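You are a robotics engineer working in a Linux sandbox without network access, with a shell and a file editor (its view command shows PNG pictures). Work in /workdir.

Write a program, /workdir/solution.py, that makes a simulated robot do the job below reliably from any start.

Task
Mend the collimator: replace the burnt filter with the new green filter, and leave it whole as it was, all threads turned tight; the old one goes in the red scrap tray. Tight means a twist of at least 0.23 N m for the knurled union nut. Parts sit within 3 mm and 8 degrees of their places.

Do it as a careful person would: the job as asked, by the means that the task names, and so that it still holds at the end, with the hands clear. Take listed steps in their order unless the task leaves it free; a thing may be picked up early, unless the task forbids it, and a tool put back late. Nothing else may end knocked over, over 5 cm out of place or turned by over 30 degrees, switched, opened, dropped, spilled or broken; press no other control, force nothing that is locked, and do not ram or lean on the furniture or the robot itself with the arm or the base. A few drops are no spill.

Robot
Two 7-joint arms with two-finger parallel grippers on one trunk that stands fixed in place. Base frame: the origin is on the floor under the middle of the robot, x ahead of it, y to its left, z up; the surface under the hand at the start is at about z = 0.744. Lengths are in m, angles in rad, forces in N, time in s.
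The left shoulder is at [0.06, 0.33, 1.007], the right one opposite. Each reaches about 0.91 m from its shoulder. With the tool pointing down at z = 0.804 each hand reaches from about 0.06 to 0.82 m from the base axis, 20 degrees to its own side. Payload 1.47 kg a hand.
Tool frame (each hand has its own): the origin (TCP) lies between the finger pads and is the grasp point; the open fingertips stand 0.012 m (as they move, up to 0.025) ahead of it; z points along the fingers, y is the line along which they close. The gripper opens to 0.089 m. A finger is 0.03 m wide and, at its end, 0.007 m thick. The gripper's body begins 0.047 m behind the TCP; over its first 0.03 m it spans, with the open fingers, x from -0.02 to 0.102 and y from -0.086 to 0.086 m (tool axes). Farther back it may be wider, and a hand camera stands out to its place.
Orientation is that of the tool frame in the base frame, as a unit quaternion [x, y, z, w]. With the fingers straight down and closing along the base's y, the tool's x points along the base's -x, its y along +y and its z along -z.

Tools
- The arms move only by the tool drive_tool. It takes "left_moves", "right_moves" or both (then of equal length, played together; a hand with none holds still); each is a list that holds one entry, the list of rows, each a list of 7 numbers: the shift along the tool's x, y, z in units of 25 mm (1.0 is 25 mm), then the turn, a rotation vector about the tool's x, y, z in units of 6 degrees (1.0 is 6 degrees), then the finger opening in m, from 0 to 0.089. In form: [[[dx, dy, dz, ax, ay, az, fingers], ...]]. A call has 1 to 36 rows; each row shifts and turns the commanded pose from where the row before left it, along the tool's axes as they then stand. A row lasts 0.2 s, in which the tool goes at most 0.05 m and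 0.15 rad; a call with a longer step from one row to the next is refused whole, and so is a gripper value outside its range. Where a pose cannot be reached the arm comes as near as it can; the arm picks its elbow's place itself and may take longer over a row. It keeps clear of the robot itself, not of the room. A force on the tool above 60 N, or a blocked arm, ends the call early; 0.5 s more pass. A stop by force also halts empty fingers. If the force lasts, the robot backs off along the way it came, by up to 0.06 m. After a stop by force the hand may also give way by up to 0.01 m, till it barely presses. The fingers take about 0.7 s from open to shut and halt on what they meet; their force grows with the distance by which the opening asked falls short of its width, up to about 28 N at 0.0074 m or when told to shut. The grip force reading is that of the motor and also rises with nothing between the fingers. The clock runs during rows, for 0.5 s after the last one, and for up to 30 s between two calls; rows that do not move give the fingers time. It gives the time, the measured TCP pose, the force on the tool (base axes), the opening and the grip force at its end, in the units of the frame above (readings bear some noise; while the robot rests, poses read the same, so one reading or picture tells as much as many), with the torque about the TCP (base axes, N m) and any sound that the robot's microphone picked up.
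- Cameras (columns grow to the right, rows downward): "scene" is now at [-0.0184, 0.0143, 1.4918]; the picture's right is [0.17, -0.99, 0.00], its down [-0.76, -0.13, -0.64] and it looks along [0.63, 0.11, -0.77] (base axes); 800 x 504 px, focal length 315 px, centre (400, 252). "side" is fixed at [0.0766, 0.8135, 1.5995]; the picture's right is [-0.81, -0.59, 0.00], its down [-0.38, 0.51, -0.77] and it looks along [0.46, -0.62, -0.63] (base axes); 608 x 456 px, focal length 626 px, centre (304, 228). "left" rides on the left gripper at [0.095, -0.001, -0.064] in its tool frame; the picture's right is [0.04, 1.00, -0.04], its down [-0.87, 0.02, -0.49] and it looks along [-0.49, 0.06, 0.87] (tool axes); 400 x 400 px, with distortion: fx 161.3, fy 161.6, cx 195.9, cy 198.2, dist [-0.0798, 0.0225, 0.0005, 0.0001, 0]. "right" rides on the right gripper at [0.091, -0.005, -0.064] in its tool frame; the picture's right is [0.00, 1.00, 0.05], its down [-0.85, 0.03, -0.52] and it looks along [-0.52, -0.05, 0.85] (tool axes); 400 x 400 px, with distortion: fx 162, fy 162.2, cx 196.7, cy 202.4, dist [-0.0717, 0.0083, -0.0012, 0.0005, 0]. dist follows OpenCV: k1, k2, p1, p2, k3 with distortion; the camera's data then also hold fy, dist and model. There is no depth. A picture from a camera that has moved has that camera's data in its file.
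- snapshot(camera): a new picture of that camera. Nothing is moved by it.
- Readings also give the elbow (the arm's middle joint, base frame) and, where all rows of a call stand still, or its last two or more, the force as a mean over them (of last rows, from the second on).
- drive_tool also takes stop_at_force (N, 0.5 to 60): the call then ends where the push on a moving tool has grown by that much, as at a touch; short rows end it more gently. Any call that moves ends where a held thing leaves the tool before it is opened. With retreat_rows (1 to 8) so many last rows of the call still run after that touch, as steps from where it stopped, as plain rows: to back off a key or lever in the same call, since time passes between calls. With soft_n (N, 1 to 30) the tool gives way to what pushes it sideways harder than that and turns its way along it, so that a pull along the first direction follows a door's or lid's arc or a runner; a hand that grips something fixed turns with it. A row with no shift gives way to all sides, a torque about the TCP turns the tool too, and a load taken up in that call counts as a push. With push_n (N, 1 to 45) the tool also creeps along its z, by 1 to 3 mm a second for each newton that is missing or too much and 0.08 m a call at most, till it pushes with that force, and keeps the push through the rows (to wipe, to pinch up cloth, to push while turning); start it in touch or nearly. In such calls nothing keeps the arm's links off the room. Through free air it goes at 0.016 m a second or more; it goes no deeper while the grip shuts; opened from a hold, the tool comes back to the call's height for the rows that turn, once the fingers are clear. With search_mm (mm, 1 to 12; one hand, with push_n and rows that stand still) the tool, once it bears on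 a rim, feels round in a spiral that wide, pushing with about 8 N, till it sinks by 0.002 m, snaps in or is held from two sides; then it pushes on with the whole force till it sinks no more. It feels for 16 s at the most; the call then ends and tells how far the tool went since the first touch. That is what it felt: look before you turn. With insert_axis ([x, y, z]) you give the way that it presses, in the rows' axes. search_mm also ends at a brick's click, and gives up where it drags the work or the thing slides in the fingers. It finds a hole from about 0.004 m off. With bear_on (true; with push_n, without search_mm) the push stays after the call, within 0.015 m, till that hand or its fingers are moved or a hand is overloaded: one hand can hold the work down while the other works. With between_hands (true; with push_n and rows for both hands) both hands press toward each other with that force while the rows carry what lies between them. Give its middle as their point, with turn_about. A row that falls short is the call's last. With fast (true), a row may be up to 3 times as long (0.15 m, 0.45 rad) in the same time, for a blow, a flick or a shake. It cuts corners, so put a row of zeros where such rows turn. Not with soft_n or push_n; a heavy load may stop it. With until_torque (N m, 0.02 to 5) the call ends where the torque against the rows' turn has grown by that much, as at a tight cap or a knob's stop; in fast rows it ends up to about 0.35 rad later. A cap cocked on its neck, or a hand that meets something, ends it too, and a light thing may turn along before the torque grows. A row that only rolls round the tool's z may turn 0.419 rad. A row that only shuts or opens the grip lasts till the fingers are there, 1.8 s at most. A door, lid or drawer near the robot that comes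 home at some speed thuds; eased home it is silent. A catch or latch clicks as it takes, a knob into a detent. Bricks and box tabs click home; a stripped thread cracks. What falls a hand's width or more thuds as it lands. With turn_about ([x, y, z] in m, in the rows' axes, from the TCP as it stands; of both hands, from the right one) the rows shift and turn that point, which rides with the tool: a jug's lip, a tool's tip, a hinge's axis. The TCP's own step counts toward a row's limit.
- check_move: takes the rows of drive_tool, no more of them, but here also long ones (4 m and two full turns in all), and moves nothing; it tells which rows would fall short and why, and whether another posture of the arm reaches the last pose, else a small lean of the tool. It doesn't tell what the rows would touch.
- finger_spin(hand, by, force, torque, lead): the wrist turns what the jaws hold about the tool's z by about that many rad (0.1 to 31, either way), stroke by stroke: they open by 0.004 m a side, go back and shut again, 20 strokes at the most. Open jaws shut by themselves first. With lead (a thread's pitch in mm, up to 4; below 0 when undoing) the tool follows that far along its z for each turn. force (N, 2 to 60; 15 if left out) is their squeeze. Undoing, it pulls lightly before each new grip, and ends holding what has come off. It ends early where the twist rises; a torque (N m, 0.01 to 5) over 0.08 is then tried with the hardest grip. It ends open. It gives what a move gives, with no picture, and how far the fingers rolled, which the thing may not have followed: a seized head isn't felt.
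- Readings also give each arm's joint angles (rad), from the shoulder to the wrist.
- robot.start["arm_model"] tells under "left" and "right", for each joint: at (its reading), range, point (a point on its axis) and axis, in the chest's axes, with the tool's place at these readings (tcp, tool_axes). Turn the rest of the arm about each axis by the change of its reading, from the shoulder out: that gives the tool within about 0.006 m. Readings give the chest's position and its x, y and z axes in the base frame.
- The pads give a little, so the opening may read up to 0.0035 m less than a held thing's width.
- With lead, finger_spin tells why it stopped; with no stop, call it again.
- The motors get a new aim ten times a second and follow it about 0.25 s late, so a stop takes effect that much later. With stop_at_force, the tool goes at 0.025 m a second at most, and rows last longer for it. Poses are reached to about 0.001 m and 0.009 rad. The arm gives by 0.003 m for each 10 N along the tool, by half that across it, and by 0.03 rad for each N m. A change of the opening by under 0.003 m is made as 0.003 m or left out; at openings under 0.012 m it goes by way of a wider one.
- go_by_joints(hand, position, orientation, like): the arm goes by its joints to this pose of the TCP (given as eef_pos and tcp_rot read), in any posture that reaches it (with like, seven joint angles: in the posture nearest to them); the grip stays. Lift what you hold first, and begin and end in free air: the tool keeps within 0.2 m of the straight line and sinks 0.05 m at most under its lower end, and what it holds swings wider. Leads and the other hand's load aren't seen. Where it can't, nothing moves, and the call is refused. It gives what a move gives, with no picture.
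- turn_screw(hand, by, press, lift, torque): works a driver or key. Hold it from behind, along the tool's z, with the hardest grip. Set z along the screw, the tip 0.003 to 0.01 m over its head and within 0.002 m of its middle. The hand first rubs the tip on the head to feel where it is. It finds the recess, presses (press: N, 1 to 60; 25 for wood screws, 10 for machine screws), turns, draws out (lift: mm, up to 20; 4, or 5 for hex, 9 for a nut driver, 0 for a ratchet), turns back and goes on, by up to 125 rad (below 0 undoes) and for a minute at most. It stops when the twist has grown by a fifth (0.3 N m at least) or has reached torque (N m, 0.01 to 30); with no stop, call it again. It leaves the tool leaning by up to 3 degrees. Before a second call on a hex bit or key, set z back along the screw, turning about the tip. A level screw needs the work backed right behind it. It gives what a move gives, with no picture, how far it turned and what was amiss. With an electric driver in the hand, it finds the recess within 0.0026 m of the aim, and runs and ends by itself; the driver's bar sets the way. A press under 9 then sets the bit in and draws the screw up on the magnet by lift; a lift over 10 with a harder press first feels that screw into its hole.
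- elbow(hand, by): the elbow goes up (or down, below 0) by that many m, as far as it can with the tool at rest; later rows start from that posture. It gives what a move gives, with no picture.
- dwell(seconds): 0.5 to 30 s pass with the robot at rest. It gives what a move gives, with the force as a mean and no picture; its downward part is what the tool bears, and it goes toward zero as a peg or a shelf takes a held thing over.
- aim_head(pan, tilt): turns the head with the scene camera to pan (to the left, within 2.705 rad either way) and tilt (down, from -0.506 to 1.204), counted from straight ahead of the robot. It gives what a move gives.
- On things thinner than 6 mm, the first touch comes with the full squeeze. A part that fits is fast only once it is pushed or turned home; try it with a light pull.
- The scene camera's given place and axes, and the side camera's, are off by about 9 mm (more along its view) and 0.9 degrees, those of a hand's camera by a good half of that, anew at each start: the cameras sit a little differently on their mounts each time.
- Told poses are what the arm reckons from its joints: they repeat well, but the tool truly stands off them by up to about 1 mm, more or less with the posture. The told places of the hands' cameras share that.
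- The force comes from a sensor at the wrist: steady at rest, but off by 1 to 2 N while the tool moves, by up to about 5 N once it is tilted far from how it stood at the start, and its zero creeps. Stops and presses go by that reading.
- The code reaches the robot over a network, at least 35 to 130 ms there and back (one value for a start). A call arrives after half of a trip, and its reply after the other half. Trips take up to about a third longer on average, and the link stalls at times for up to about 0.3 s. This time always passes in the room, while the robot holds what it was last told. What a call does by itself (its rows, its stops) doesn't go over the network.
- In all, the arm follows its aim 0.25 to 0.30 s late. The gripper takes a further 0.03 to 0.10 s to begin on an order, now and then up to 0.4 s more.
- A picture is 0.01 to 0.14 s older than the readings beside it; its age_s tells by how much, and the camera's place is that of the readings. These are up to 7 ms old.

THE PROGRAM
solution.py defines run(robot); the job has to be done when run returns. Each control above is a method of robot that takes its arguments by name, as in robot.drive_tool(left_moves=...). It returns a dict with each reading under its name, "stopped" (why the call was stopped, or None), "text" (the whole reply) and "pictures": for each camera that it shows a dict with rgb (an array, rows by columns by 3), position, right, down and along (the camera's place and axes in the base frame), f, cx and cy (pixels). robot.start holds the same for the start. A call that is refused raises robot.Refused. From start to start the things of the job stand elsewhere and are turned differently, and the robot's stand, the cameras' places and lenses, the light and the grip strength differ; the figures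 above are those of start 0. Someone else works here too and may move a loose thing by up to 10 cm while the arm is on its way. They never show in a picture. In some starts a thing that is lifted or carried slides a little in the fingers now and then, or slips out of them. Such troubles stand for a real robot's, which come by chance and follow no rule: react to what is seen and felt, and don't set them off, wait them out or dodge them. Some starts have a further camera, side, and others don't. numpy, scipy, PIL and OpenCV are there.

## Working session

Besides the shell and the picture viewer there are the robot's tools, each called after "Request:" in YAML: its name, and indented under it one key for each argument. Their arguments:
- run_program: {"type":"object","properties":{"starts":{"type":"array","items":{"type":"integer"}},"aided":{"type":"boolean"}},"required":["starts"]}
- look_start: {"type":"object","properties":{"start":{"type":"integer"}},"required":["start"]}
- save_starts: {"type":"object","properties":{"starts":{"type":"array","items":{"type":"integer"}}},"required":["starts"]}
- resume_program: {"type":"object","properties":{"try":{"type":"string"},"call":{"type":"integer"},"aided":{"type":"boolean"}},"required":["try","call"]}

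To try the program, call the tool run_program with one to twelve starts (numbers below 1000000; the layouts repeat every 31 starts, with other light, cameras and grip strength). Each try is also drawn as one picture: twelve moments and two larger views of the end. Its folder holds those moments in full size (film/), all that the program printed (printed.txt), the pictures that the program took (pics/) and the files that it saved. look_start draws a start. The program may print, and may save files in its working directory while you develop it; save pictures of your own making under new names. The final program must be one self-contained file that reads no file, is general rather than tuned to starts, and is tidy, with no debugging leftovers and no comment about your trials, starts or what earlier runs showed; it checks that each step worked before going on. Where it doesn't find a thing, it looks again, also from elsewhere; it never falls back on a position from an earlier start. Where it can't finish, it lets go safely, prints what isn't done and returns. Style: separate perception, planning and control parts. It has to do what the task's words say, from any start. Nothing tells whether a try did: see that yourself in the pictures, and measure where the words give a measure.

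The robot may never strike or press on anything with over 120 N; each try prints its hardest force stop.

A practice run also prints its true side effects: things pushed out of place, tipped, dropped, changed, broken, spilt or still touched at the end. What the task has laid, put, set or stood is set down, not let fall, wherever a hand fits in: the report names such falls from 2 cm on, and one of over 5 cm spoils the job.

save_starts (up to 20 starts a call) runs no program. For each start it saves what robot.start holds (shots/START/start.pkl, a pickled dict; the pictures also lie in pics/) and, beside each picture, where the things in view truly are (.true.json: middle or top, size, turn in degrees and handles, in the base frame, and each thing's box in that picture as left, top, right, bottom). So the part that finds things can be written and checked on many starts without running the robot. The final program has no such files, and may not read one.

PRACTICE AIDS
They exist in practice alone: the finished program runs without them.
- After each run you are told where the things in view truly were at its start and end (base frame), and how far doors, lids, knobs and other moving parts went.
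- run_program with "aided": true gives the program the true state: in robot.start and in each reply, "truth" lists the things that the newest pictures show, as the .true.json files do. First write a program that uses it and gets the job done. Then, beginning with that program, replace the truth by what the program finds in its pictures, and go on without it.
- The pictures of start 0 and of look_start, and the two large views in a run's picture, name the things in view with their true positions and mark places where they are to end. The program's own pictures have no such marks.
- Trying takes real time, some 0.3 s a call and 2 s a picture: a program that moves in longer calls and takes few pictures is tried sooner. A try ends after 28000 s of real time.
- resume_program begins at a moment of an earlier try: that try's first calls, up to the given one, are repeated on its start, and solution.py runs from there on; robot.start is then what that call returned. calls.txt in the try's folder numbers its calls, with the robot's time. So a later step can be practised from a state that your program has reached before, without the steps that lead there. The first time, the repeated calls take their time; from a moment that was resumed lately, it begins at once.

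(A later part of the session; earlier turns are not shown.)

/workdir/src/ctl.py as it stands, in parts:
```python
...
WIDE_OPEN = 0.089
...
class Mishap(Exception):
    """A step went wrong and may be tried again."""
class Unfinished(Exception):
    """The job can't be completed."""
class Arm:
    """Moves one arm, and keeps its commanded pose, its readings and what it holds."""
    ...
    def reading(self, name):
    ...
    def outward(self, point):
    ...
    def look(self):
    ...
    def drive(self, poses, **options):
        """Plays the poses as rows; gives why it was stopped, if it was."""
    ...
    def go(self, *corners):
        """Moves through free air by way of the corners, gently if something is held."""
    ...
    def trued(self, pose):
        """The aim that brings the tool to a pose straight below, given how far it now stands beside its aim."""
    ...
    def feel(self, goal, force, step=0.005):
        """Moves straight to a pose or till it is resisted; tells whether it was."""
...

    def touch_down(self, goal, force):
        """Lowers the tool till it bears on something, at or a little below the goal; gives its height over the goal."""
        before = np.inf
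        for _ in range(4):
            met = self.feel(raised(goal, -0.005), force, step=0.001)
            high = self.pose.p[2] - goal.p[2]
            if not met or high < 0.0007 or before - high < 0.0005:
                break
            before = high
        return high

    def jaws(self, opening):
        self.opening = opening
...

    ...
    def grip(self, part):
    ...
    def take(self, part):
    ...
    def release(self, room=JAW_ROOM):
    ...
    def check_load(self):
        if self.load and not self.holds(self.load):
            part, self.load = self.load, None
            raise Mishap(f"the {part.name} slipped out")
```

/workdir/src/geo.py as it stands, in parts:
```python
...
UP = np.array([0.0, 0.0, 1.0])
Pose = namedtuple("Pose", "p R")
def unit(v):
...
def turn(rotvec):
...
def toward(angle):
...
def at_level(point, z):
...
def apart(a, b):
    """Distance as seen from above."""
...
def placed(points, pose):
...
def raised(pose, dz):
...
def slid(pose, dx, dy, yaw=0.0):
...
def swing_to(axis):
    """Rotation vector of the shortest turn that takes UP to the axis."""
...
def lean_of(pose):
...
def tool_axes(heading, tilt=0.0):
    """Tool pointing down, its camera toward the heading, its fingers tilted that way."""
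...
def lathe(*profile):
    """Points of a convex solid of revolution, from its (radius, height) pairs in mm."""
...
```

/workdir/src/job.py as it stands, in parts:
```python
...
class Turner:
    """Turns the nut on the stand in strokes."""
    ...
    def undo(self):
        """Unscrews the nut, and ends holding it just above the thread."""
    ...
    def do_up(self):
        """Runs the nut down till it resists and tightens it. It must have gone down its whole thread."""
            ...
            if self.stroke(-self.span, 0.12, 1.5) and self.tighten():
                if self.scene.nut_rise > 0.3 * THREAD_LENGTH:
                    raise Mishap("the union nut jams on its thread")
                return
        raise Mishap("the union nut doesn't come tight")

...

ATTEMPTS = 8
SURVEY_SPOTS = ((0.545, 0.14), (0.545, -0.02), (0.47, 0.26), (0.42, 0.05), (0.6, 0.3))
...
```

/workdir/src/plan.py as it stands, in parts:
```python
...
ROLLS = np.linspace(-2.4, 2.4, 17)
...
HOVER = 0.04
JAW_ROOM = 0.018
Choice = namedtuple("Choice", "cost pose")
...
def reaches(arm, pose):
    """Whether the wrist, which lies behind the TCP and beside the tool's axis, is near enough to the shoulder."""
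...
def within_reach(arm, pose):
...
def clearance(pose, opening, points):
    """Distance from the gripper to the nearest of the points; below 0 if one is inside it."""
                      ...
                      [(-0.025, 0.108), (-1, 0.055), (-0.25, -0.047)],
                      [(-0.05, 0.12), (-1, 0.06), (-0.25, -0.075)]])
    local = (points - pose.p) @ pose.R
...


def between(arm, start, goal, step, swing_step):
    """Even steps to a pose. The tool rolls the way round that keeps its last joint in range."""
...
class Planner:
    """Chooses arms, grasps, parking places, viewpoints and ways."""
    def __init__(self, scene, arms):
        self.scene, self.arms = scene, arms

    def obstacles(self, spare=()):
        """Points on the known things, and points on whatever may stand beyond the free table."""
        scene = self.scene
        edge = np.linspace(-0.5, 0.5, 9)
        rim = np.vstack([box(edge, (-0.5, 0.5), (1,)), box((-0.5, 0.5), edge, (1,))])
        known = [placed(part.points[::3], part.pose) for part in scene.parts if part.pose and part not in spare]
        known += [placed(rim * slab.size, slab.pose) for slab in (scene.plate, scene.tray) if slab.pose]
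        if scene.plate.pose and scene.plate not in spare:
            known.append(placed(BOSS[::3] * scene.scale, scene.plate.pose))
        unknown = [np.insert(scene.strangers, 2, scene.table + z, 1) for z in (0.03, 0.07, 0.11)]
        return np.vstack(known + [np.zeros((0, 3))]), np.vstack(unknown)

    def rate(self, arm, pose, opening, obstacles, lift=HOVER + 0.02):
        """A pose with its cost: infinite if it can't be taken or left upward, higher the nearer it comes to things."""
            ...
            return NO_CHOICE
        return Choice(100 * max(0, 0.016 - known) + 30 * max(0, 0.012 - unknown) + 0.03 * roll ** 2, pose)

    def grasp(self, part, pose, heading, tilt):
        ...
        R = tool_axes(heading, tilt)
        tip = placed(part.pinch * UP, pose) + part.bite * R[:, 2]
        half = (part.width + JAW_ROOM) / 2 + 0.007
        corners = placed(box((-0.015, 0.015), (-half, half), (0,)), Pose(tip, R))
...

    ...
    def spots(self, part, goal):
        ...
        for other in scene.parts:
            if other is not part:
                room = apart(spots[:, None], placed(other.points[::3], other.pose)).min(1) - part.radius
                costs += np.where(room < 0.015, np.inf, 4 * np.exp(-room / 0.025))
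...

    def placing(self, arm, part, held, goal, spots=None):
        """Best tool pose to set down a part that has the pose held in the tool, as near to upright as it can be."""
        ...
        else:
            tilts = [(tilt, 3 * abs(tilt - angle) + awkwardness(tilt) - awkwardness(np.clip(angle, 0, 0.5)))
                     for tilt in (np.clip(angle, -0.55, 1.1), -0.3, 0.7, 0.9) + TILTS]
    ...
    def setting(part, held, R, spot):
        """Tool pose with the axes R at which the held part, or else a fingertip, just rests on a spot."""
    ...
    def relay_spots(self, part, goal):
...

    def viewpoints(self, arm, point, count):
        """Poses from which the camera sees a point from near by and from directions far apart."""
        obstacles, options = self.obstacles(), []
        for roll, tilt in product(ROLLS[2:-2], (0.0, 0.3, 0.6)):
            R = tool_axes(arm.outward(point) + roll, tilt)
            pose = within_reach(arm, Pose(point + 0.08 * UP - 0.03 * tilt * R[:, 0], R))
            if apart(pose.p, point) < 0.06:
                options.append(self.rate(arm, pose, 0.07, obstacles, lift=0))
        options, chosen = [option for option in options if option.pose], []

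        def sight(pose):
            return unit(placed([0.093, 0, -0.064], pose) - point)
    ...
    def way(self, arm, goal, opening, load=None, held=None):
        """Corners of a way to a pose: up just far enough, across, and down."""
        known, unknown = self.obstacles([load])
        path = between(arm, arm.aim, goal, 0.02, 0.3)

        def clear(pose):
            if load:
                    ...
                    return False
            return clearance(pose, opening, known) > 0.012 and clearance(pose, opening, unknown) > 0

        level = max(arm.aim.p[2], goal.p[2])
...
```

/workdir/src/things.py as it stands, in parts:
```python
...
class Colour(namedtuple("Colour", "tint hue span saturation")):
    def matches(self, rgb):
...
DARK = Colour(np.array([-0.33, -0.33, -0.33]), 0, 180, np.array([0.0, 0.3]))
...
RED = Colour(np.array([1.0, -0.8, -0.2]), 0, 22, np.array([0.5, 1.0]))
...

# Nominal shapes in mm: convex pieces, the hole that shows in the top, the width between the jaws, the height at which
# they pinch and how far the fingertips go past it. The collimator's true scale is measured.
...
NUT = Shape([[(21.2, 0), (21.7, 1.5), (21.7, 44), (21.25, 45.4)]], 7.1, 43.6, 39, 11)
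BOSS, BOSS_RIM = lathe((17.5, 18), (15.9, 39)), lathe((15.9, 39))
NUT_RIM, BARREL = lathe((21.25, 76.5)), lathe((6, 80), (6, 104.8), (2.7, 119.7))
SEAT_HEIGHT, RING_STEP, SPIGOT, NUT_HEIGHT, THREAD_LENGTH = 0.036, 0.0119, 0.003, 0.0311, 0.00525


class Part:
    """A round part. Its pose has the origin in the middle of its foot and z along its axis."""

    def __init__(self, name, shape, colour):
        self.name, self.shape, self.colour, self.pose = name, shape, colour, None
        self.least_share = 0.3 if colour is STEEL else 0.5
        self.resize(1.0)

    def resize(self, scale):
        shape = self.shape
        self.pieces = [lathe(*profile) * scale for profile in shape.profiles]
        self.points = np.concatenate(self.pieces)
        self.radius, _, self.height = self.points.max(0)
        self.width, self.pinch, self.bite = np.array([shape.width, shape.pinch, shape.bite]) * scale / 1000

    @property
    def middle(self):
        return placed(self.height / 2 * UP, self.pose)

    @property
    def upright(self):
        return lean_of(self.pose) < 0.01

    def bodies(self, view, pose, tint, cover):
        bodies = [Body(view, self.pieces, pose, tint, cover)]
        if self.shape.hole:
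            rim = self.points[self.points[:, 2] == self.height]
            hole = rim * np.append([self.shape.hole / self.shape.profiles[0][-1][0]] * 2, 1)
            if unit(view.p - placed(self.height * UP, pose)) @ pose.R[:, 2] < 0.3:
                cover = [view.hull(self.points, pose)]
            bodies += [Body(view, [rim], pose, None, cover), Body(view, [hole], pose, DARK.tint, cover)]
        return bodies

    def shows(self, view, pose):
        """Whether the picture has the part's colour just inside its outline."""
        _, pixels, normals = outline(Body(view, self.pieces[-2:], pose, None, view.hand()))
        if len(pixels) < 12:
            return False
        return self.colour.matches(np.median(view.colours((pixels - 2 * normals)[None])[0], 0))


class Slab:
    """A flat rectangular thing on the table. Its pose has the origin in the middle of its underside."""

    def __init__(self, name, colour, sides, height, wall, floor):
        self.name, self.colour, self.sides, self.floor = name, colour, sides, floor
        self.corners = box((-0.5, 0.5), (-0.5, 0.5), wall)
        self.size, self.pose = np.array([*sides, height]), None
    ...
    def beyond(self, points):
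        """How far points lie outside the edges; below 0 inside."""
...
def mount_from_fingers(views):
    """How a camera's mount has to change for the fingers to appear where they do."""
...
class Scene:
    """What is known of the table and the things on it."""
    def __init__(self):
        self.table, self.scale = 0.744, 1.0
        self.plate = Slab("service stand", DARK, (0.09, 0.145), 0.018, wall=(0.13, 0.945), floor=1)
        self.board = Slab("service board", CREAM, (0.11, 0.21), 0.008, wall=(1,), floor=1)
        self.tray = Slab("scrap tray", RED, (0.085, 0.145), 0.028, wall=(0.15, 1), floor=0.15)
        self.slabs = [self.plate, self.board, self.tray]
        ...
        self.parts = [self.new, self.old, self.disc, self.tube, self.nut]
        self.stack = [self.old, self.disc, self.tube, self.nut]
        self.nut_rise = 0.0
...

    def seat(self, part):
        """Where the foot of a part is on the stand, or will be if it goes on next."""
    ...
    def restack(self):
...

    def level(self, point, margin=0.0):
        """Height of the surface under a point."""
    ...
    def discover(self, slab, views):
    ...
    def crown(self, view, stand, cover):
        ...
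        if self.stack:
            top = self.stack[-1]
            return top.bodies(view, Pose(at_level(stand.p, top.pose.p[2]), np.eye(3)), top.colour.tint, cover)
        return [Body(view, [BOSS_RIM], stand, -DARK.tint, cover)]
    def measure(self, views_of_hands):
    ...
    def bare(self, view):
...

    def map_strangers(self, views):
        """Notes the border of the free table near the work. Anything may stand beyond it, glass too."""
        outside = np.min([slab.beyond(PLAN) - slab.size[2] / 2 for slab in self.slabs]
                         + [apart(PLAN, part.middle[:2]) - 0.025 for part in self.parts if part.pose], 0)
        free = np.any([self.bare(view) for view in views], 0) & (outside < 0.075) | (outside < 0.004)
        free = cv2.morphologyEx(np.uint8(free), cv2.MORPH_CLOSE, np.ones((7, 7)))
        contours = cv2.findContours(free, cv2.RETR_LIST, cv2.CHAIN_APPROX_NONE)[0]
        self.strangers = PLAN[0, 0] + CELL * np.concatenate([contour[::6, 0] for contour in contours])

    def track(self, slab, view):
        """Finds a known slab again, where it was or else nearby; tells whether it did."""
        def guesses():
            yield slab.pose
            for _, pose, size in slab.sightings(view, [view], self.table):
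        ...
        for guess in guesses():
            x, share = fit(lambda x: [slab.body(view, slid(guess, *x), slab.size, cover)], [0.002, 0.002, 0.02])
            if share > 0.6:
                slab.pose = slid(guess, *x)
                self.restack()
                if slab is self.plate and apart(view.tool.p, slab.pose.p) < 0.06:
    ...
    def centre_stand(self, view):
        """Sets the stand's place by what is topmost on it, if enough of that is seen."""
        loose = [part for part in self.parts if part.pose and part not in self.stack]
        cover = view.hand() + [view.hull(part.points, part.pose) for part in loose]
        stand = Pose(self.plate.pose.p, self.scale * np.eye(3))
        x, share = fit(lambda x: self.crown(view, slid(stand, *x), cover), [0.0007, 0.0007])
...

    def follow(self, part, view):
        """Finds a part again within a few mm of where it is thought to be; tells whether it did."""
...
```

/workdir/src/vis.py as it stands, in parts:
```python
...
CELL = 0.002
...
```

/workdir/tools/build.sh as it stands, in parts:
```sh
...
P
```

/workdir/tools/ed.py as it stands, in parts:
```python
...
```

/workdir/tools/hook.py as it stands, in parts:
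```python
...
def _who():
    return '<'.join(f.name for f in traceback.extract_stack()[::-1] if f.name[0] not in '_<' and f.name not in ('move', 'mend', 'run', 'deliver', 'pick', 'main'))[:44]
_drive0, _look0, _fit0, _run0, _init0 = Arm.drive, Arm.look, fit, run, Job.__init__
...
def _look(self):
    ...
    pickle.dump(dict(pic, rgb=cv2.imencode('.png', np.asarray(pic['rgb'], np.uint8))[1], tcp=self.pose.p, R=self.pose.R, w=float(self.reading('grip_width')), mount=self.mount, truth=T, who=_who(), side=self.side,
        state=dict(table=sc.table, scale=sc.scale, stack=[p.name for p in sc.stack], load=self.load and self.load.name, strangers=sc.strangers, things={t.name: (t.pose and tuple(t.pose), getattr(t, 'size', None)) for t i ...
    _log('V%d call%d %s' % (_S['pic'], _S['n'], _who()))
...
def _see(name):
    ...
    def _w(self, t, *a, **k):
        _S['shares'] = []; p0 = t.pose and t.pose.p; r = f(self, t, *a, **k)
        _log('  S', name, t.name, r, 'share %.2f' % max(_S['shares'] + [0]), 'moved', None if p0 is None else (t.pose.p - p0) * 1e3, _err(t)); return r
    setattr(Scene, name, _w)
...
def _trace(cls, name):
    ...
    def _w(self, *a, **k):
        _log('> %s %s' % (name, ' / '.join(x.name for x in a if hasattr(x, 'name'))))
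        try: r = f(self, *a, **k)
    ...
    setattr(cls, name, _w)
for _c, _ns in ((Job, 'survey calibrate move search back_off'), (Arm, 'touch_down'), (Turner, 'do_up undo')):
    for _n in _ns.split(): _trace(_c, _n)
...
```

View /workdir/tmp/a.png

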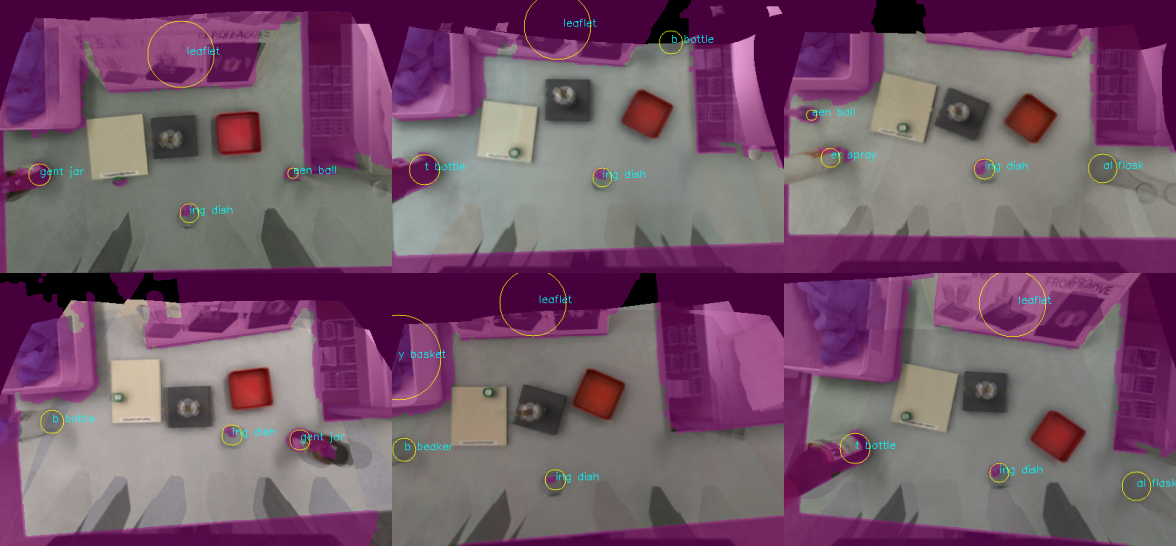

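```bash
cd /workdir && cp -r src /workdir/tmp/src_012 && cd tools && cat > /tmp/e3.py <<'P'
from ed import ed
ed('things',
('# Nominal shapes in mm','BOSS, BOSS_RIM'),
'''# Nominal shapes in mm: convex pieces, end faces with holes (height, outer and inner radius), the width between the jaws,
# the height at which they pinch and how far the fingertips go past it. The collimator's true scale is measured.
Shape = namedtuple("Shape", "profiles faces width pinch bite")
RING = Shape([[(9, 0), (9, 3.3)], [(12.65, 3.3), (12.65, 14.9)]], [], 26, 10, 5)
TUBE = Shape([[(9, 0), (9, 3)], [(12.75, 3), (12.75, 10.5)], [(6, 10.5), (6, 45), (2.7, 59.9)]], [], 12.5, 32, 12)
NUT = Shape([[(21.2, 0), (21.7, 1.5), (21.7, 44), (21.25, 45.4)]], [(45.4, 21.25, 7.1), (0, 21.2, 17.8)], 43.6, 39, 11)
''',
('class Part:','class Slab'),
'''class Part:
    """A round part. Its pose has the origin in the middle of its foot and z along its axis; a lost part has none."""

    def __init__(self, name, shape, colour):
        self.name, self.shape, self.colour = name, shape, colour
        self.pose = self.last_seen = None
        self.resize(1.0)

    def resize(self, scale):
        shape = self.shape
        self.pieces = [lathe(*profile) * scale for profile in shape.profiles]
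        self.faces = [(lathe((outer, z)) * scale, lathe((inner, z)) * scale) for z, outer, inner in shape.faces]
        self.points = np.concatenate(self.pieces)
        self.radius, _, self.height = self.points.max(0)
        self.width, self.pinch, self.bite = np.array([shape.width, shape.pinch, shape.bite]) * scale / 1000

    def lose(self):
        if self.pose:
            self.last_seen, self.pose = self.middle, None

    @property
    def middle(self):
        return placed(self.height / 2 * UP, self.pose)

    @property
    def upright(self):
        return lean_of(self.pose) < 0.01

    def bodies(self, view, pose, tint, cover):
        bodies = [Body(view, self.pieces, pose, tint, cover)]
        for rim, hole in self.faces:
            facing = unit(view.p - placed(rim.mean(0), pose)) @ pose.R[:, 2] * (1 if rim[0, 2] else -1)
            hidden = cover if facing > 0.2 else [view.hull(self.points, pose)]
            bodies += [Body(view, [rim], pose, None, hidden), Body(view, [hole], pose, DARK.tint, hidden)]
        return bodies

    def shows(self, view, pose, cover):
        """Whether the picture has the part's colour just inside its outline."""
        _, pixels, normals = outline(Body(view, self.pieces[-2:], pose, None, cover))
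        if len(pixels) < 12:
            return False
        return self.colour.matches(np.median(view.colours((pixels - 2.5 * normals)[None])[0], 0))


''',
'''    def __init__(self, name, colour, sides, height, wall, floor):
        self.name, self.colour, self.sides, self.floor = name, colour, sides, floor
''','''    def __init__(self, name, colour, sides, height, wall, floor=1.0, height_play=0.0):
        self.name, self.colour, self.sides, self.floor, self.height_play = name, colour, sides, floor, height_play
''',
'wall=(0.13, 0.945), floor=1)','wall=(0.13, 0.945))',
'wall=(1,), floor=1)','wall=(1,), height_play=0.0003)',
'floor=0.15)','floor=0.15, height_play=0.002)',
('        self.stack = [self.old','    def seat'),
'''        self.stack = [self.old, self.disc, self.tube, self.nut]  # what is on the stand, from the bottom up
        self.sound_layers = len(self.stack)  # how many of these are known to sit right
        self.wanted = None  # the stack as it has to end, once the order of the rings has been seen
        self.nut_rise = 0.0
        self.bare_table = np.zeros(PLAN.shape[:2], bool)
        self.strangers = np.zeros((0, 2))

    @property
    def loose(self):
        return [part for part in self.parts if part.pose and part not in self.stack]

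''',
'''    def level(self, point, margin=0.0):''','''    def unstack(self):
        part = self.stack.pop()
        self.sound_layers = min(self.sound_layers, len(self.stack))
        return part

    def level(self, point, margin=0.0):''',
('    def map_strangers','    def track'),
'''    def map_strangers(self, views):
        """Notes the border of the bare table near the work and before it. Anything may stand beyond, clear glass too."""
        for view in views:
            self.bare_table |= self.bare(view)
        outside = np.min([slab.beyond(PLAN) - slab.size[2] / 2 for slab in self.slabs]
                         + [apart(PLAN, part.middle[:2]) - 0.012 - part.radius for part in self.loose], 0)
        before = np.logical_or.accumulate(outside[:, ::-1] < 0.04, axis=1)[:, ::-1]
        free = self.bare_table & (before | (outside < 0.075)) | (outside < 0.004)
        free = cv2.morphologyEx(np.uint8(free), cv2.MORPH_CLOSE, np.ones((7, 7)))
        contours = cv2.findContours(free, cv2.RETR_LIST, cv2.CHAIN_APPROX_NONE)[0]
        self.strangers = PLAN[0, 0] + CELL * np.concatenate([contour[::6, 0] for contour in contours])

''',
'''            x, share = fit(lambda x: [slab.body(view, slid(guess, *x), slab.size, cover)], [0.002, 0.002, 0.02])
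            if share > 0.6:
                slab.pose = slid(guess, *x)
''','''            x, share = fit(lambda x: [slab.body(view, raised(slid(guess, *x[:3]), x[3]), slab.size, cover)],
                           [0.002, 0.002, 0.02, slab.height_play])
            if share > 0.6:
                slab.pose = slid(guess, *x[:3])
''',
'''        loose = [part for part in self.parts if part.pose and part not in self.stack]
        cover = view.hand() + [view.hull(part.points, part.pose) for part in loose]
''','''        cover = view.hand() + [view.hull(part.points, part.pose) for part in self.loose]
''',
('    def follow',None),
'''    def follow(self, part, views, spread=(0.002, 0.002, 0.0)):
        """Finds a part again within a few mm of where it is thought to be; tells whether it did."""
        tint, seen = self.tint(part, part.middle), [(view, self.cover(view, behind=part)) for view in views]
        x, share = fit(lambda x: [body for view, cover in seen
                                  for body in part.bodies(view, Pose(part.pose.p + x, part.pose.R), tint, cover)], spread)
        pose = Pose(part.pose.p + x, part.pose.R)
        if share < LEAST_SHARE or not any(part.shows(view, pose, cover) for view, cover in seen):
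            return False
        part.pose = pose
        return True

    def check_loose(self, view, spare=None):
        """Marks as lost the loose parts that should be in plain view but aren't; tells whether all are there."""
        for part in self.loose:
            whole, seen = (len(outline(Body(view, part.pieces, part.pose, None, cover))[0])
                           for cover in ([], self.cover(view, behind=part)))
            in_view = unit(part.middle - view.p) @ view.R[:, 2] > 0.75 and apart(part.middle, view.p) < 0.16
            if part is not spare and in_view and seen > 0.8 * whole and self.tray.beyond(part.middle) > 0 \\
                    and not self.follow(part, [view]):
                part.lose()
        return all(part.pose for part in self.parts)

    def check_stack(self, views):
        """Sees what is still on the stand and whether it sits right; the rest is marked as lost."""
        while self.stack:
            top = self.stack[-1]
            miss = np.linalg.norm(top.pose.p - self.seat(top)) if self.follow(top, views, [0.002] * 3) else np.inf
            self.restack()
            if miss < 0.007:
                self.sound_layers = min(self.sound_layers, len(self.stack) - (miss > 0.0025))
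                return
            self.unstack().lose()

    def sort_rings(self, view):
        """Sees which of the two rings on the open stand is the upper one, and so how the stack has to end."""
        lower, upper = self.stack
        if lower.shows(view, upper.pose, view.hand()) and not upper.shows(view, upper.pose, view.hand()):
            self.stack.reverse()
            self.restack()
        self.wanted = [self.new if part is self.old else part for part in self.stack] + [self.tube, self.nut]

    def spots_like(self, part, views):
        """Places where a view shows a patch of a part's colour and size, the likeliest first."""
        level, longest = self.table + 0.004 + part.radius, np.hypot(2 * part.radius, part.height)
        others, found = [other.middle for other in self.parts if other.pose], []
        for view, tint in product(views, (part.colour.tint, -RED.tint)):
            for middle, sides, _, _, colour in patches(view.plan(level), tint):
                if part.radius < min(sides) and max(sides) < 1.4 * longest and part.colour.matches(colour):
                    middle = at_level(middle, level)
                    if all(apart(middle, known) > 0.018 for known in found + others):
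                        found.append(middle)
        return sorted(found, key=lambda middle: apart(middle, part.last_seen))

    def spots_changed(self, part, views, earlier):
        """Places where views differ most from earlier ones (each with the outlines of its parts) from the same poses."""
        level, changes, found = self.table + 0.004 + part.radius, [], []
        for view, (old_view, old_cover) in zip(views, earlier):
            old, new = (np.log(cv2.GaussianBlur(each.plan(level), (0, 0), 0.8) + 10) for each in (old_view, view))
            new -= cv2.blur(np.nan_to_num(new - old).clip(-0.15, 0.15), (61, 61))
            change = np.maximum(new - cv2.dilate(old, None), cv2.erode(old, None) - new).max(2).clip(0, 0.1)
            pixels = view.straight(np.insert(PLAN, 2, level, 2)).reshape(-1, 2)
            change[covered(pixels, old_cover + self.cover(view), 2).reshape(change.shape)] = 0
            changes.append(cv2.GaussianBlur(np.nan_to_num(change), (0, 0), 0.6 * part.radius / CELL))
        score = np.mean(changes, 0) / (1 + (apart(PLAN, part.last_seen[:2]) / 0.3) ** 2)
        for _ in range(4):
            found.append(at_level(PLAN[np.unravel_index(score.argmax(), score.shape)], level))
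            score[apart(PLAN, found[-1][:2]) < 2 * part.radius] = 0
        return found

    def inspect(self, part, views, middle):
        """Finds how a part lies from views all round it; tells whether it is there."""
        tint, seen = self.tint(part, middle), [(view, self.cover(view, behind=part, at=middle)) for view in views]
        lying = [(np.cos(lean) * UP + np.sin(lean) * toward(angle), 0.3)
                 for lean, count in ((0.5, 4), (np.pi / 2, 10), (2.7, 4)) for angle in np.arange(count) * 2 * np.pi / count]
        found = []
        for axis, play in [(UP, 0), (-UP, 0)] + lying:
            def guess(x):
                R = turn(swing_to(axis)) @ turn([x[3], x[4], 0])
                return Pose(middle + x[:3] - R[:, 2] * part.height / 2, R)

            x, share = fit(lambda x: [body for view, cover in seen for body in part.bodies(view, guess(x), tint, cover)],
                           [0.004] * 3 + [play] * 2, (10, 7, 5, 3, 2, 2))
            pose = guess(x)
            float_height = min(point[2] - self.level(point, -0.002) for point in placed(part.points[::3], pose))
            if any(part.shows(view, pose, cover) for view, cover in seen):
                found.append((share - 0.2 * play - 50 * max(0, abs(float_height) - 0.002),
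                              pose if play else raised(pose, -float_height)))
        score, pose = max(found, key=lambda entry: entry[0], default=(0, None))
        if score > LEAST_SHARE:
            part.pose = pose
        return score > LEAST_SHARE
''',
'THREAD_LENGTH = 0.036, 0.0119, 0.003, 0.0311, 0.00525\n','THREAD_LENGTH = 0.036, 0.0119, 0.003, 0.0311, 0.00525\nLEAST_SHARE = 0.45\n')

ed('plan',
'''                      [(-0.05, 0.12), (-1, 0.06), (-0.25, -0.075)]])''','''                      [(-0.05, 0.12), (-1, 0.06), (-0.25, -0.075)],
                      [(-0.09, 0.09), (-1, 0.09), (-0.33, -0.19)]])''',
'''        self.scene, self.arms = scene, arms

''','''        self.scene, self.arms = scene, arms
        self.shunned = []  # poses at which the hand has met something unknown

    def next_move(self):
        """The part that has to be moved next and its goal, or none if the job is done."""
        scene, stack = self.scene, self.scene.stack
        if not scene.wanted or stack != scene.wanted[:scene.sound_layers]:
            return stack[-1], scene.tray if stack[-1] is scene.old else scene.board
        if scene.tray.beyond(scene.old.middle) > -0.01:
            return scene.old, scene.tray
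        return (scene.wanted[len(stack)], scene.plate) if stack != scene.wanted else None

''',
'for z in (0.03, 0.07, 0.11)]','for z in (0.03, 0.07, 0.12, 0.18)]',
'''        return Choice(100 * max(0, 0.016 - known) + 30 * max(0, 0.012 - unknown) + 0.03 * roll ** 2, pose)
''','''        failures = sum(1 + abs(pose.R[:, 1] @ bad.R[:, 1]) ** 4 for bad in self.shunned if apart(pose.p, bad.p) < 0.03)
        return Choice(100 * max(0, 0.016 - known) + 30 * max(0, 0.012 - unknown) + 0.03 * roll ** 2 + failures, pose)
''',
'''        tip = placed(part.pinch * UP, pose) + part.bite * R[:, 2]
''','''        tip = placed((part.pinch if lean_of(pose) < 0.7 else 0.55 * part.height) * UP, pose) + part.bite * R[:, 2]
''',
'''            if other is not part:
''','''            if other.pose and other is not part:
''',
'3 * abs(tilt - angle)','5 * abs(tilt - angle)',
('    def viewpoints','        options, chosen'),
'''    def viewpoints(self, arm, point, count):
        """Poses from which the camera sees a point from near by and from directions far apart."""
        obstacles, options = self.obstacles(), []
        for roll, (tilt, back), height in product(ROLLS[2:-2], ((0, 0), (0.3, 0.01), (0.6, 0.12)), (0.08, 0.13)):
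            heading = arm.outward(point) + roll
            wish = point + height * UP - back * toward(heading)
            pose = within_reach(arm, Pose(wish, tool_axes(heading, tilt)))
            if apart(pose.p, wish) < 0.05:
                choice = self.rate(arm, pose, 0.07, obstacles, lift=0)
                options.append(Choice(choice.cost + 10 * height, choice.pose))
''',
'''        path = between(arm, arm.aim, goal, 0.02, 0.3)
''','''        path = between(arm, arm.aim, goal, 0.02, 0.3)
        least = min(0, *(clearance(pose, opening, unknown) - 0.01 for pose in (arm.aim, goal)))
''',
'clearance(pose, opening, unknown) > 0\n','clearance(pose, opening, unknown) > least\n')

ed('ctl',
'''            part, self.load = self.load, None
''','''            part, self.load = self.load, None
            part.lose()
''',
('    def touch_down','    def jaws'),
'''    def touch_down(self, goal, force):
        """Lowers the tool toward the goal, and a little past it, till it bears on something."""
        self.feel(raised(self.trued(goal), 0.008), 4, step=0.004)
        goal, before = self.trued(goal), np.inf
        for _ in range(4):
            met = self.feel(raised(goal, -0.01), force, step=0.001)
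            high = self.pose.p[2] - goal.p[2]
            if not met or high < 0.0007 or before - high < 0.0005:
                break
            before = high

''')

ed('job',
'''                if self.scene.nut_rise > 0.3 * THREAD_LENGTH:
''','''                if self.scene.nut_rise > 0.3 * THREAD_LENGTH:
                    self.scene.sound_layers = 0
''',
('ATTEMPTS = 8',None),
'''MOST_STEPS = 40
SURVEY_SPOTS = ((0.545, 0.14), (0.545, -0.02))
FURTHER_SPOTS = ((0.47, 0.26), (0.42, 0.05), (0.6, 0.3))


class Job:
    def __init__(self, robot):
        self.robot = robot
        self.arms = [Arm(robot, "right"), Arm(robot, "left")]
        self.arm = self.arms[-1]
        self.scene = Scene()
        self.planner = Planner(self.scene, self.arms)
        self.first_views = {}

    # ---- getting about

    def use(self, arm):
        """Gives the work area to one arm."""
        if arm is not self.arm:
            self.rest()
        self.arm = arm

    def rest(self):
        arm = self.arm
        above = within_reach(arm, Pose(at_level(arm.aim.p, max(arm.aim.p[2], 1.05)), arm.aim.R))
        arm.go(above, Pose(np.array([0.36, 1.2 * arm.shoulder[1], 1.1]), tool_axes(-arm.sense)))

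    def travel(self, goal, opening=None):
        arm = self.arm
        if opening and not arm.load:
            arm.opening = opening
        arm.go(*self.planner.way(arm, goal, max(arm.opening, arm.reading("grip_width")), arm.load, arm.held))

    def by_nearness(self, point):
        return sorted(self.arms, key=lambda arm: apart(point, arm.shoulder) - 0.05 * (arm is self.arm))

    # ---- looking

    def overlook(self, point, height):
        """Takes a picture from about straight above a point."""
        heading = self.arm.outward(point)
        pose = Pose(at_level(point - 0.03 * toward(heading), self.scene.table + height), tool_axes(heading, 0.45))
        self.travel(within_reach(self.arm, pose), WIDE_OPEN)
        return self.arm.look()

    def look_over(self, arm, spots):
        """Takes pictures of the table from high above."""
        self.use(arm)
        views = []
        for x, y in spots:
            self.travel(Pose(np.array([x, arm.sense * y, 1.04]), tool_axes(0, 0.26)), WIDE_OPEN)
            views.append(arm.look())
        return views

    def look_round(self, arm, point):
        """Takes pictures of a point from near by, from as many sides as an arm gets to."""
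        views = []
        for pose in self.planner.viewpoints(arm, point, 3):
            self.use(arm)
            self.travel(pose, 0.07)
            views.append(arm.look())
        return views

    def find_slabs(self, views):
        """Finds the stand, the board and the tray, adding views from further places till all are seen."""
        further = list(product(reversed(self.arms), FURTHER_SPOTS))
        for slab in self.scene.slabs:
            while not self.scene.discover(slab, sum(views.values(), [])):
                if not further:
                    raise Unfinished(f"the {slab.name} isn't to be seen")
                arm, spot = further.pop(0)
                views[arm] += self.look_over(arm, [spot])

    def calibrate(self, views):
        for _ in range(2):
            changes, share = self.scene.measure([views[arm] for arm in self.arms])
            for arm, change in zip(self.arms, changes):
                arm.mount = arm.mount + change
                views[arm] = [view.remounted(change) for view in views[arm]]
        self.scene.map_strangers(sum(views.values(), []))
        return share

    def survey(self):
        """Finds the slabs, measures the collimator and sets the cameras' mounts right."""
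        scene, views = self.scene, {}
        for _ in range(3):
            for arm in self.arms:
                seen = self.look_over(arm, SURVEY_SPOTS)
                change = mount_from_fingers(seen)
                arm.mount, views[arm] = arm.mount + change, [view.remounted(change) for view in seen]
            self.find_slabs(views)
            self.calibrate(views)
            for arm in reversed(self.arms):
                views[arm] += self.look_round(arm, scene.tube.middle)
            if self.keep_sight(scene.plate, views[self.arm][-1]) and self.calibrate(views) > 0.5:
                break
        self.first_views = {arm: [(view, scene.cover(view)) for view in views[arm]] for arm in self.arms}
        scene.new.last_seen = scene.board.pose.p

    def keep_sight(self, slab, view):
        """Updates a slab's place, looking from higher up if need be; tells whether the view has it where it was."""
        before = slab.pose.p
        if self.scene.track(slab, view):
            return apart(slab.pose.p, before) < 0.006
        for shift, height in (((0, 0, 0), 0.17), ((-0.06, 0.08, 0), 0.26), ((-0.06, -0.08, 0), 0.26)):
            if self.scene.track(slab, self.overlook(before + shift, height)):
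                return False
        raise Unfinished(f"the {slab.name} isn't to be seen")

    def likely_spots(self, part):
        """Looks for a lost part, first where it was and then farther around. The steel nut has no colour to go by."""
        scene, arms = self.scene, self.by_nearness(part.last_seen)
        if part is not scene.nut:
            self.use(arms[0])
            yield from scene.spots_like(part, [self.overlook(part.last_seen, 0.16)])[:2]
        for arm in arms:
            views = self.look_over(arm, SURVEY_SPOTS)
            for slab in scene.slabs:
                scene.track(slab, min(views, key=lambda view: apart(view.p, slab.pose.p)))
            if part is scene.nut:
                yield from scene.spots_changed(part, views, self.first_views[arm])
            else:
                yield from scene.spots_like(part, views + self.look_over(arm, FURTHER_SPOTS))[:4]

    def search(self, part):
        """Finds a lost part and how it lies. It goes round twice, as the part may still have been rolling."""
        for _ in range(2):
            tried = []
            for spot in self.likely_spots(part):
                if all(apart(spot, old) > 0.008 for old in tried):
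                    tried.append(spot)
                    views = self.look_round(self.by_nearness(spot)[0], spot + part.height / 2 * UP)
                    if views and self.scene.inspect(part, views, spot):
                        return self.scene.map_strangers(views)
        raise Unfinished(f"the {part.name} isn't to be found")

    def take_stock(self):
        """Sees what is on the stand, which may be a part that has fallen back, and what is still on the board."""
        scene = self.scene
        fallen = [part for part in scene.parts if not part.pose and apart(part.last_seen, scene.plate.pose.p) < 0.03]
        scene.stack += fallen[:1]
        scene.restack()
        for _ in range(2):
            top = scene.stack[-1].middle if scene.stack else scene.seat(scene.new)
            views = self.look_round(self.by_nearness(top)[0], top + 0.02 * UP) or [self.overlook(top, 0.17)]
            if self.keep_sight(scene.plate, views[0]):
                break
        scene.check_stack(views)
        if scene.loose:
            scene.check_loose(self.overlook(scene.board.pose.p, 0.16))

    def sight(self, part):
        """Takes a new look at a part that isn't held and at its neighbours; tells whether all are where they were."""
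        scene, view = self.scene, self.arm.look()
        if part in scene.stack:
            return self.keep_sight(scene.plate, view)
        if not scene.follow(part, [view]):
            part.lose()
        return scene.check_loose(view, spare=part)

    def sight_load(self, view):
        """Sees how far the held part has slid down in the fingers; tells whether it was seen."""
        seen = self.scene.follow(self.arm.load, [view], (0.0002, 0.0002, 0.004))
        self.arm.take(self.arm.load)
        return seen

    # ---- picking

    def reach_round(self, part, grasp):
        """Brings the open jaws down around a part; gives up, with the hand clear, if something has been moved."""
        arm, hold = self.arm, grasp.p - part.pose.p
        top = self.scene.tube if part in self.scene.stack and part is self.scene.nut else part
        above = max(HOVER, placed(top.points, top.pose)[:, 2].max() + 0.04 - grasp.p[2])
        self.travel(raised(grasp, above), part.width + JAW_ROOM)
        if not self.sight(part):
            return False
        grasp = Pose(part.pose.p + hold, grasp.R)
        arm.go(raised(grasp, above - 0.008))
        if arm.feel(arm.trued(grasp), 6):
            self.planner.shunned.append(grasp)
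            raise Mishap(f"the fingers met something on the way to the {part.name}")
        if apart(grasp.p, arm.pose.p) > 0.001:
            arm.drive([arm.trued(grasp)])
        return True

    def lift(self, part, height):
        """Sees how a part sits in the jaws and lifts it straight up."""
        arm, scene = self.arm, self.scene
        scene.follow(part, [arm.look()])
        if part in scene.stack:
            scene.unstack()
        arm.take(part)
        goal = raised(arm.aim, height)
        if arm.feel(goal, 8) and arm.feel(goal, 12):
            raise Mishap(f"the {part.name} is caught")

    def unscrew(self):
        scene, nut, strokes = self.scene, self.scene.nut, self.planner.strokes()
        if strokes is None:
            raise Unfinished("the union nut is out of reach")
        self.use(strokes.arm)
        turner = Turner(self.planner, self.arm, strokes.tilt)
        if not self.reach_round(nut, turner.pose(0 if strokes.tilt else np.pi / 2 - strokes.span)):
            return False
        turner.undo()
        height = scene.tube.pose.p[2] + scene.tube.height + 0.01 - nut.pose.p[2]
        if not reaches(self.arm, raised(self.arm.aim, height)):
            self.arm.drive([turner.pose(roll) for roll in np.arange(turner.roll, 0, -0.13)])
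        self.lift(nut, height)
        return True

    def pick(self, part, goal):
        """Picks a part up; gives where it is to go first, or none if things weren't where they had been."""
        if part is self.scene.nut and part in self.scene.stack:
            return goal if self.unscrew() else None
        transfer = self.planner.transfer(part, goal, self.arm)
        if transfer is None:
            raise Unfinished(f"the {part.name} is out of reach")
        self.use(transfer.arm)
        if not self.reach_round(part, transfer.grasp):
            return None
        self.arm.grip(part)
        self.lift(part, 0.02)
        return transfer.goal

    # ---- placing

    def bring_over(self, part, stop, goal):
        """Carries the held part over its next stop; gives the tool's pose to set it down there, if there is one."""
        arm, scene = self.arm, self.scene
        for looked_before in (False, True):
            spots = None if stop is goal else self.planner.relay_spots(part, goal)
            pose = self.planner.placing(arm, part, arm.held, stop, spots).pose
            if pose is None:
                return None
            self.travel(raised(pose, HOVER + scene.tube.height * (part is scene.nut and stop is scene.plate)))
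            view = arm.look()
            if stop is not scene.plate:
                if looked_before or pose.R[2, 0] > 0.55 or self.keep_sight(stop, view):
                    return pose
            elif self.keep_sight(stop, view) and self.sight_load(view):
                return self.planner.setting(part, arm.held, pose.R, scene.seat(part))
        return None

    def set_down(self, part, pose):
        arm, scene = self.arm, self.scene
        arm.touch_down(pose, 3)
        if arm.pose.p[2] > pose.p[2] + 0.012:
            self.planner.shunned.append(pose)
            raise Mishap(f"something is in the way of the {part.name}")
        arm.release()
        standing = lean_of(part.pose) < 0.2
        if standing:
            part.pose = Pose(at_level(part.pose.p, scene.level(part.pose.p)), np.eye(3))
        arm.go(raised(arm.aim, HOVER))
        if not (standing and scene.follow(part, [arm.look()])):
            part.lose()

    def over_seat(self, part):
        return part.pose.p[2] - self.scene.seat(part)[2]

    def insert(self, part, pose):
        """Sets a ring or the tube into its seat, feeling round for it if it lands on the rim."""
        arm, scene = self.arm, self.scene
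        arm.touch_down(pose, 4)
        if self.over_seat(part) > 0.0012:
            self.sight_load(arm.look())
        landed = self.over_seat(part)
        if 0.0012 < landed < 0.007:
            arm.drive([arm.aim] * 5, push_n=5, search_mm=4, insert_axis=(-arm.aim.R[2]).tolist())
            arm.check_load()
        if not -0.004 < self.over_seat(part) < max(0.002, landed - 0.002):
            scene.sound_layers = max(0, len(scene.stack) - 1)
            raise Mishap(f"the {part.name} doesn't go into its seat")
        arm.release()
        scene.stack.append(part)
        scene.restack()
        arm.go(raised(Pose(arm.aim.p, pose.R), HOVER))
        view = arm.look()
        scene.track(scene.plate, view)
        if not scene.follow(part, [view]) or apart(part.pose.p, scene.seat(part)) > 0.0025:
            raise Mishap(f"the {part.name} doesn't sit in its seat")

    def screw_on(self, nut, pose):
        """Lowers the nut over the tube onto its thread and turns it tight."""
        arm, scene = self.arm, self.scene
        arm.go(Pose(at_level(pose.p, arm.aim.p[2] - 0.003), pose.R))
        arm.touch_down(pose, 3)
        if self.over_seat(nut) > 0.008:
            raise Mishap("the union nut doesn't get down to its thread")
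        arm.load = None
        scene.stack.append(nut)
        scene.restack()
        Turner(self.planner, arm, np.arcsin(pose.R[2, 0]) * (pose.R[2, 0] > 0.05)).do_up()
        arm.release()
        arm.go(within_reach(arm, raised(arm.aim, 0.09)))

    def deliver(self, part, stop, goal):
        """Takes the held part to the next stop on the way to its goal, or else to the board."""
        scene = self.scene
        pose = self.bring_over(part, stop, goal)
        if pose is None and stop is not scene.board:
            return self.deliver(part, scene.board, goal)
        if pose is None:
            raise Unfinished(f"there is no place within reach for the {part.name}")
        if stop is not scene.plate:
            return self.set_down(part, pose)
        (self.screw_on if part is scene.nut else self.insert)(part, pose)
        scene.sound_layers = len(scene.stack)

    # ---- the steps

    def step(self):
        """Makes the next move; tells whether the job is done."""
        scene = self.scene
        if not scene.wanted and scene.tube not in scene.stack:
            view = self.overlook(scene.plate.pose.p, 0.13)
            if not self.keep_sight(scene.plate, view):
                return False
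            scene.sort_rings(view)
        for part in scene.parts:
            if not part.pose:
                self.search(part)
        move = self.planner.next_move()
        if move is None:
            return True
        part, goal = move
        try:
            stop = self.pick(part, goal)
            if stop:
                self.deliver(part, stop, goal)
        except Mishap:
            if part in scene.loose and not self.arm.load:
                part.lose()
            raise
        return False

    def back_off(self):
        """After a mishap: gets the hand clear and empty."""
        arm, scene = self.arm, self.scene
        if not arm.load and not arm.opening:
            arm.release()
        over_tube = scene.tube in scene.stack and apart(arm.aim.p, scene.plate.pose.p) < 0.05
        rise = max(0.01, scene.table + (0.18 if over_tube else 0.11) - arm.aim.p[2])
        arm.feel(within_reach(arm, raised(arm.aim, rise)), 15)
        if arm.load:
            self.deliver(arm.load, scene.board, scene.board)

    def mend(self):
        shaken = False
        self.survey()
        for _ in range(MOST_STEPS):
            try:
                if shaken:
                    self.back_off()
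                    self.take_stock()
                    shaken = False
                if self.step():
                    return
            except Mishap as mishap:
                print(f"Trying again: {mishap}.")
                shaken = True
        raise Unfinished("too much has gone wrong")

    def left_to_do(self):
        scene = self.scene
        sound = scene.stack[:scene.sound_layers]
        steps = {"put the burnt filter in the tray": scene.old in scene.loose and scene.tray.beyond(scene.old.middle) < 0,
                 "fit the green filter": scene.new in sound,
                 "put the collimator together and tighten its nut": sound == scene.wanted}
        return [step for step, done in steps.items() if not done]

    def leave(self):
        """Sets down what is still held, on the board or else straight below, and takes the hand away."""
        arm, scene = self.arm, self.scene
        with suppress(Mishap, Unfinished, self.robot.Refused):
            if arm.load:
                self.back_off()
        with suppress(Mishap, self.robot.Refused):
            if arm.load:
                arm.feel(Pose(at_level(arm.aim.p, scene.table), arm.aim.R), 4)
            if not arm.opening:
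                arm.release()
        with suppress(Mishap, self.robot.Refused):
            self.rest()


def run(robot):
    job = Job(robot)
    try:
        job.mend()
    except (Mishap, Unfinished, robot.Refused) as trouble:
        print(f"Stopped: {trouble}. Not done: {'; '.join(job.left_to_do())}.")
    job.leave()
''')
ed('things',
'''            top = self.stack[-1]
            miss =''','''            if not self.wanted and self.tube not in self.stack:
                self.sort_rings(views[0])
            top = self.stack[-1]
            miss =''')
ed('tools/hook',
"(Job, 'survey calibrate move search back_off'), (Arm, 'touch_down'),","(Job, 'survey calibrate pick deliver search back_off take_stock over_seat'),",
"None if p0 is None else","None if p0 is None or not t.pose else",
"        _log('> %s %s' % (","        if name != 'over_seat': _log('> %s %s' % (",
"('move', 'mend',","('step', 'mend',",
"state=dict(table=sc.table,","state=dict(rise=sc.nut_rise, table=sc.table,")
P
PYTHONPATH=. python3 /tmp/e3.py && cd .. && tools/build.sh hook && python3 tools/mock.py 0 1 23 27 22 2:drop,nut 3:drop,tube 4:drop,green 5:drop,disc 6:drop,burnt 7:move,nut,150 8:move,stand,100 9:move,tray,100 10:move,board,100
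```

```text
1604 lines
0 OK clock 362 cpu 8 l0 l0 l0 l0 l0 l0 l0 l0 l0 l0 l0 l0 l0 l0 l0 l0 l0 
1 OK clock 378 cpu 8 r0 r0 r0 r0 r0 r.34 l0 r0 l0 l0 l0 l0 l0 l0 l0 l0 
23 OK clock 353 cpu 7 r0 r0 r0 r0 r0 r0 r.34 r0 r0 r.34 r0 r0 r0 r0 r0 r0 
27 OK clock 414 cpu 8 l.17 l.17 l.17 l.17 l.17 l.17 l.17 l.17 l.17 l.17 l.17 l.17 l.17 r.17 r.34 l.17 l.17 l.17 l.17 l.17 l.17 l.17 l.17 l.17 l.17 l.17 l.17 l.17 
22 OK clock 348 cpu 8 l0 l0 l0 l0 l0 l0 l0 l0 l0 l0 l0 l0 l0 l0 l0 l0 
  MOCK drop union nut [0.6 0.2 0.8] [-0. -0. -1.]
Trying again: the union nut slipped out.
Trying again: the jaws missed the union nut.
Stopped: the green filter isn't to be found. Not done: fit the green filter; put the collimator together and tighten its nut.
2:drop,nut FAIL clock 457 cpu 34 l.17 l.17 l.17 l.17 l.17 l.17 l.17 l.17 l0 l.34 l0 l0 l.17 l.17 l.17 
  MOCK drop collimator tube [0.6 0.1 0.8] [-0.7 -0.7 -0.2]
Trying again: the collimator tube slipped out.
Trying again: the jaws missed the collimator tube.
Trying again: the jaws missed the collimator tube.
Trying again: the jaws missed the collimator tube.
Trying again: the jaws missed the collimator tube.
Trying again: the jaws missed the collimator tube.
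Trying again: the jaws missed the collimator tube.
Trying again: the jaws missed the collimator tube.
Trying again: the jaws missed the collimator tube.
Trying again: the jaws missed the collimator tube.
Trying again: the jaws missed the collimator tube.
Trying again: the jaws missed the collimator tube.
Trying again: the jaws missed the collimator tube.
Trying again: the jaws missed the collimator tube.
Trying again: the jaws missed the collimator tube.
Trying again: the jaws missed the collimator tube.
Trying again: the jaws missed the collimator tube.
Trying again: the jaws missed the collimator tube.
Trying again: the jaws missed the collimator tube.
Trying again: the jaws missed the collimator tube.
Trying again: the jaws missed the collimator tube.
Trying again: the jaws missed the collimator tube.
Trying again: the jaws missed the collimator tube.
Trying again: the jaws missed the collimator tube.
Trying again: the jaws missed the collimator tube.
Trying again: the jaws missed the collimator tube.
Trying again: the jaws missed the collimator tube.
Trying again: the jaws missed the collimator tube.
Trying again: the jaws missed the collimator tube.
Trying again: the jaws missed the collimator tube.
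Trying again: the jaws missed the collimator tube.
Trying again: the jaws missed the collimator tube.
Trying again: the jaws missed the collimator tube.
Trying again: the jaws missed the collimator tube.
Trying again: the jaws missed the collimator tube.
Stopped: too much has gone wrong. Not done: put the collimator together and tighten its nut.
3:drop,tube FAIL clock 1172 cpu 64 l.17 l.17 l.17 l.17 l.17 l.17 l.17 l.17 l.17 r.17 r.34 r.50 l-.4 l-.4 l-.4 l-.4 l-.4 l-.4 l-.4 l-.4 l-.4 l-.4 l-.4 l-.4 l-.4 l-.4 l-.4 l-.4 l-.4 l-.4 l-.4 l-.4 l-.4 l-.4 l-.4 l-.4 l-.4 l-.4 l-.4 l-.4 l-.4 l-.4 l-.4 l-.4 l-.4 l-.4 
  MOCK drop green filter [0.5 0.2 0.8] [0. 0. 1.]
Trying again: the green filter slipped out.
4:drop,green OK clock 386 cpu 9 r0 r0 r0 r0 r0 r.17 r0 r0 r.17 l0 l0 l0 l0 l0 l0 l0 l0 
  MOCK drop pinhole disc [0.7 0.  0.8] [ 0.4 -0.9  0. ]
Trying again: the pinhole disc slipped out.
Stopped: the pinhole disc is out of reach. Not done: put the collimator together and tighten its nut.
5:drop,disc FAIL clock 290 cpu 9 r.17 r.17 r.17 r.17 r.17 r.17 r.17 r.17 r.50 r0 l.90 l.34 
  MOCK drop burnt filter [ 0.6 -0.   0.8] [0.7 0.7 0. ]
Trying again: the burnt filter slipped out.
Stopped: the burnt filter is out of reach. Not done: put the burnt filter in the tray; fit the green filter; put the collimator together and tighten its nut.
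6:drop,burnt FAIL clock 221 cpu 8 l0 l0 l0 l0 l0 l0 l0 l.17 
  MOCK move union nut
Stopped: too much has gone wrong. Not done: fit the green filter; put the collimator together and tighten its nut.
7:move,nut,150 FAIL clock 566 cpu 51 l0 l0 l0 l0 l0 l0 l0 r0 
  MOCK move service stand
8:move,stand,100 OK clock 377 cpu 8 r0 r0 r0 r0 r0 l0 l0 r0 r0 r.34 l0 l0 l0 l0 l0 l0 
  MOCK roll limit left -3.1604023357357276 0.2
  MOCK roll limit left -3.1604023357357276 0.4
  MOCK move scrap tray
9:move,tray,100 OK clock 354 cpu 8 l0 l0 l0 l0 l0 l0 l0 l0 l0 l0 l0 l0 l0 l0 l0 l0 
  MOCK move service board
10:move,board,100 OK clock 365 cpu 7 r0 r0 r0 r0 r0 r0 r0 r0 r0 r0 r0 r0 r0 r0 r0 r0 
```

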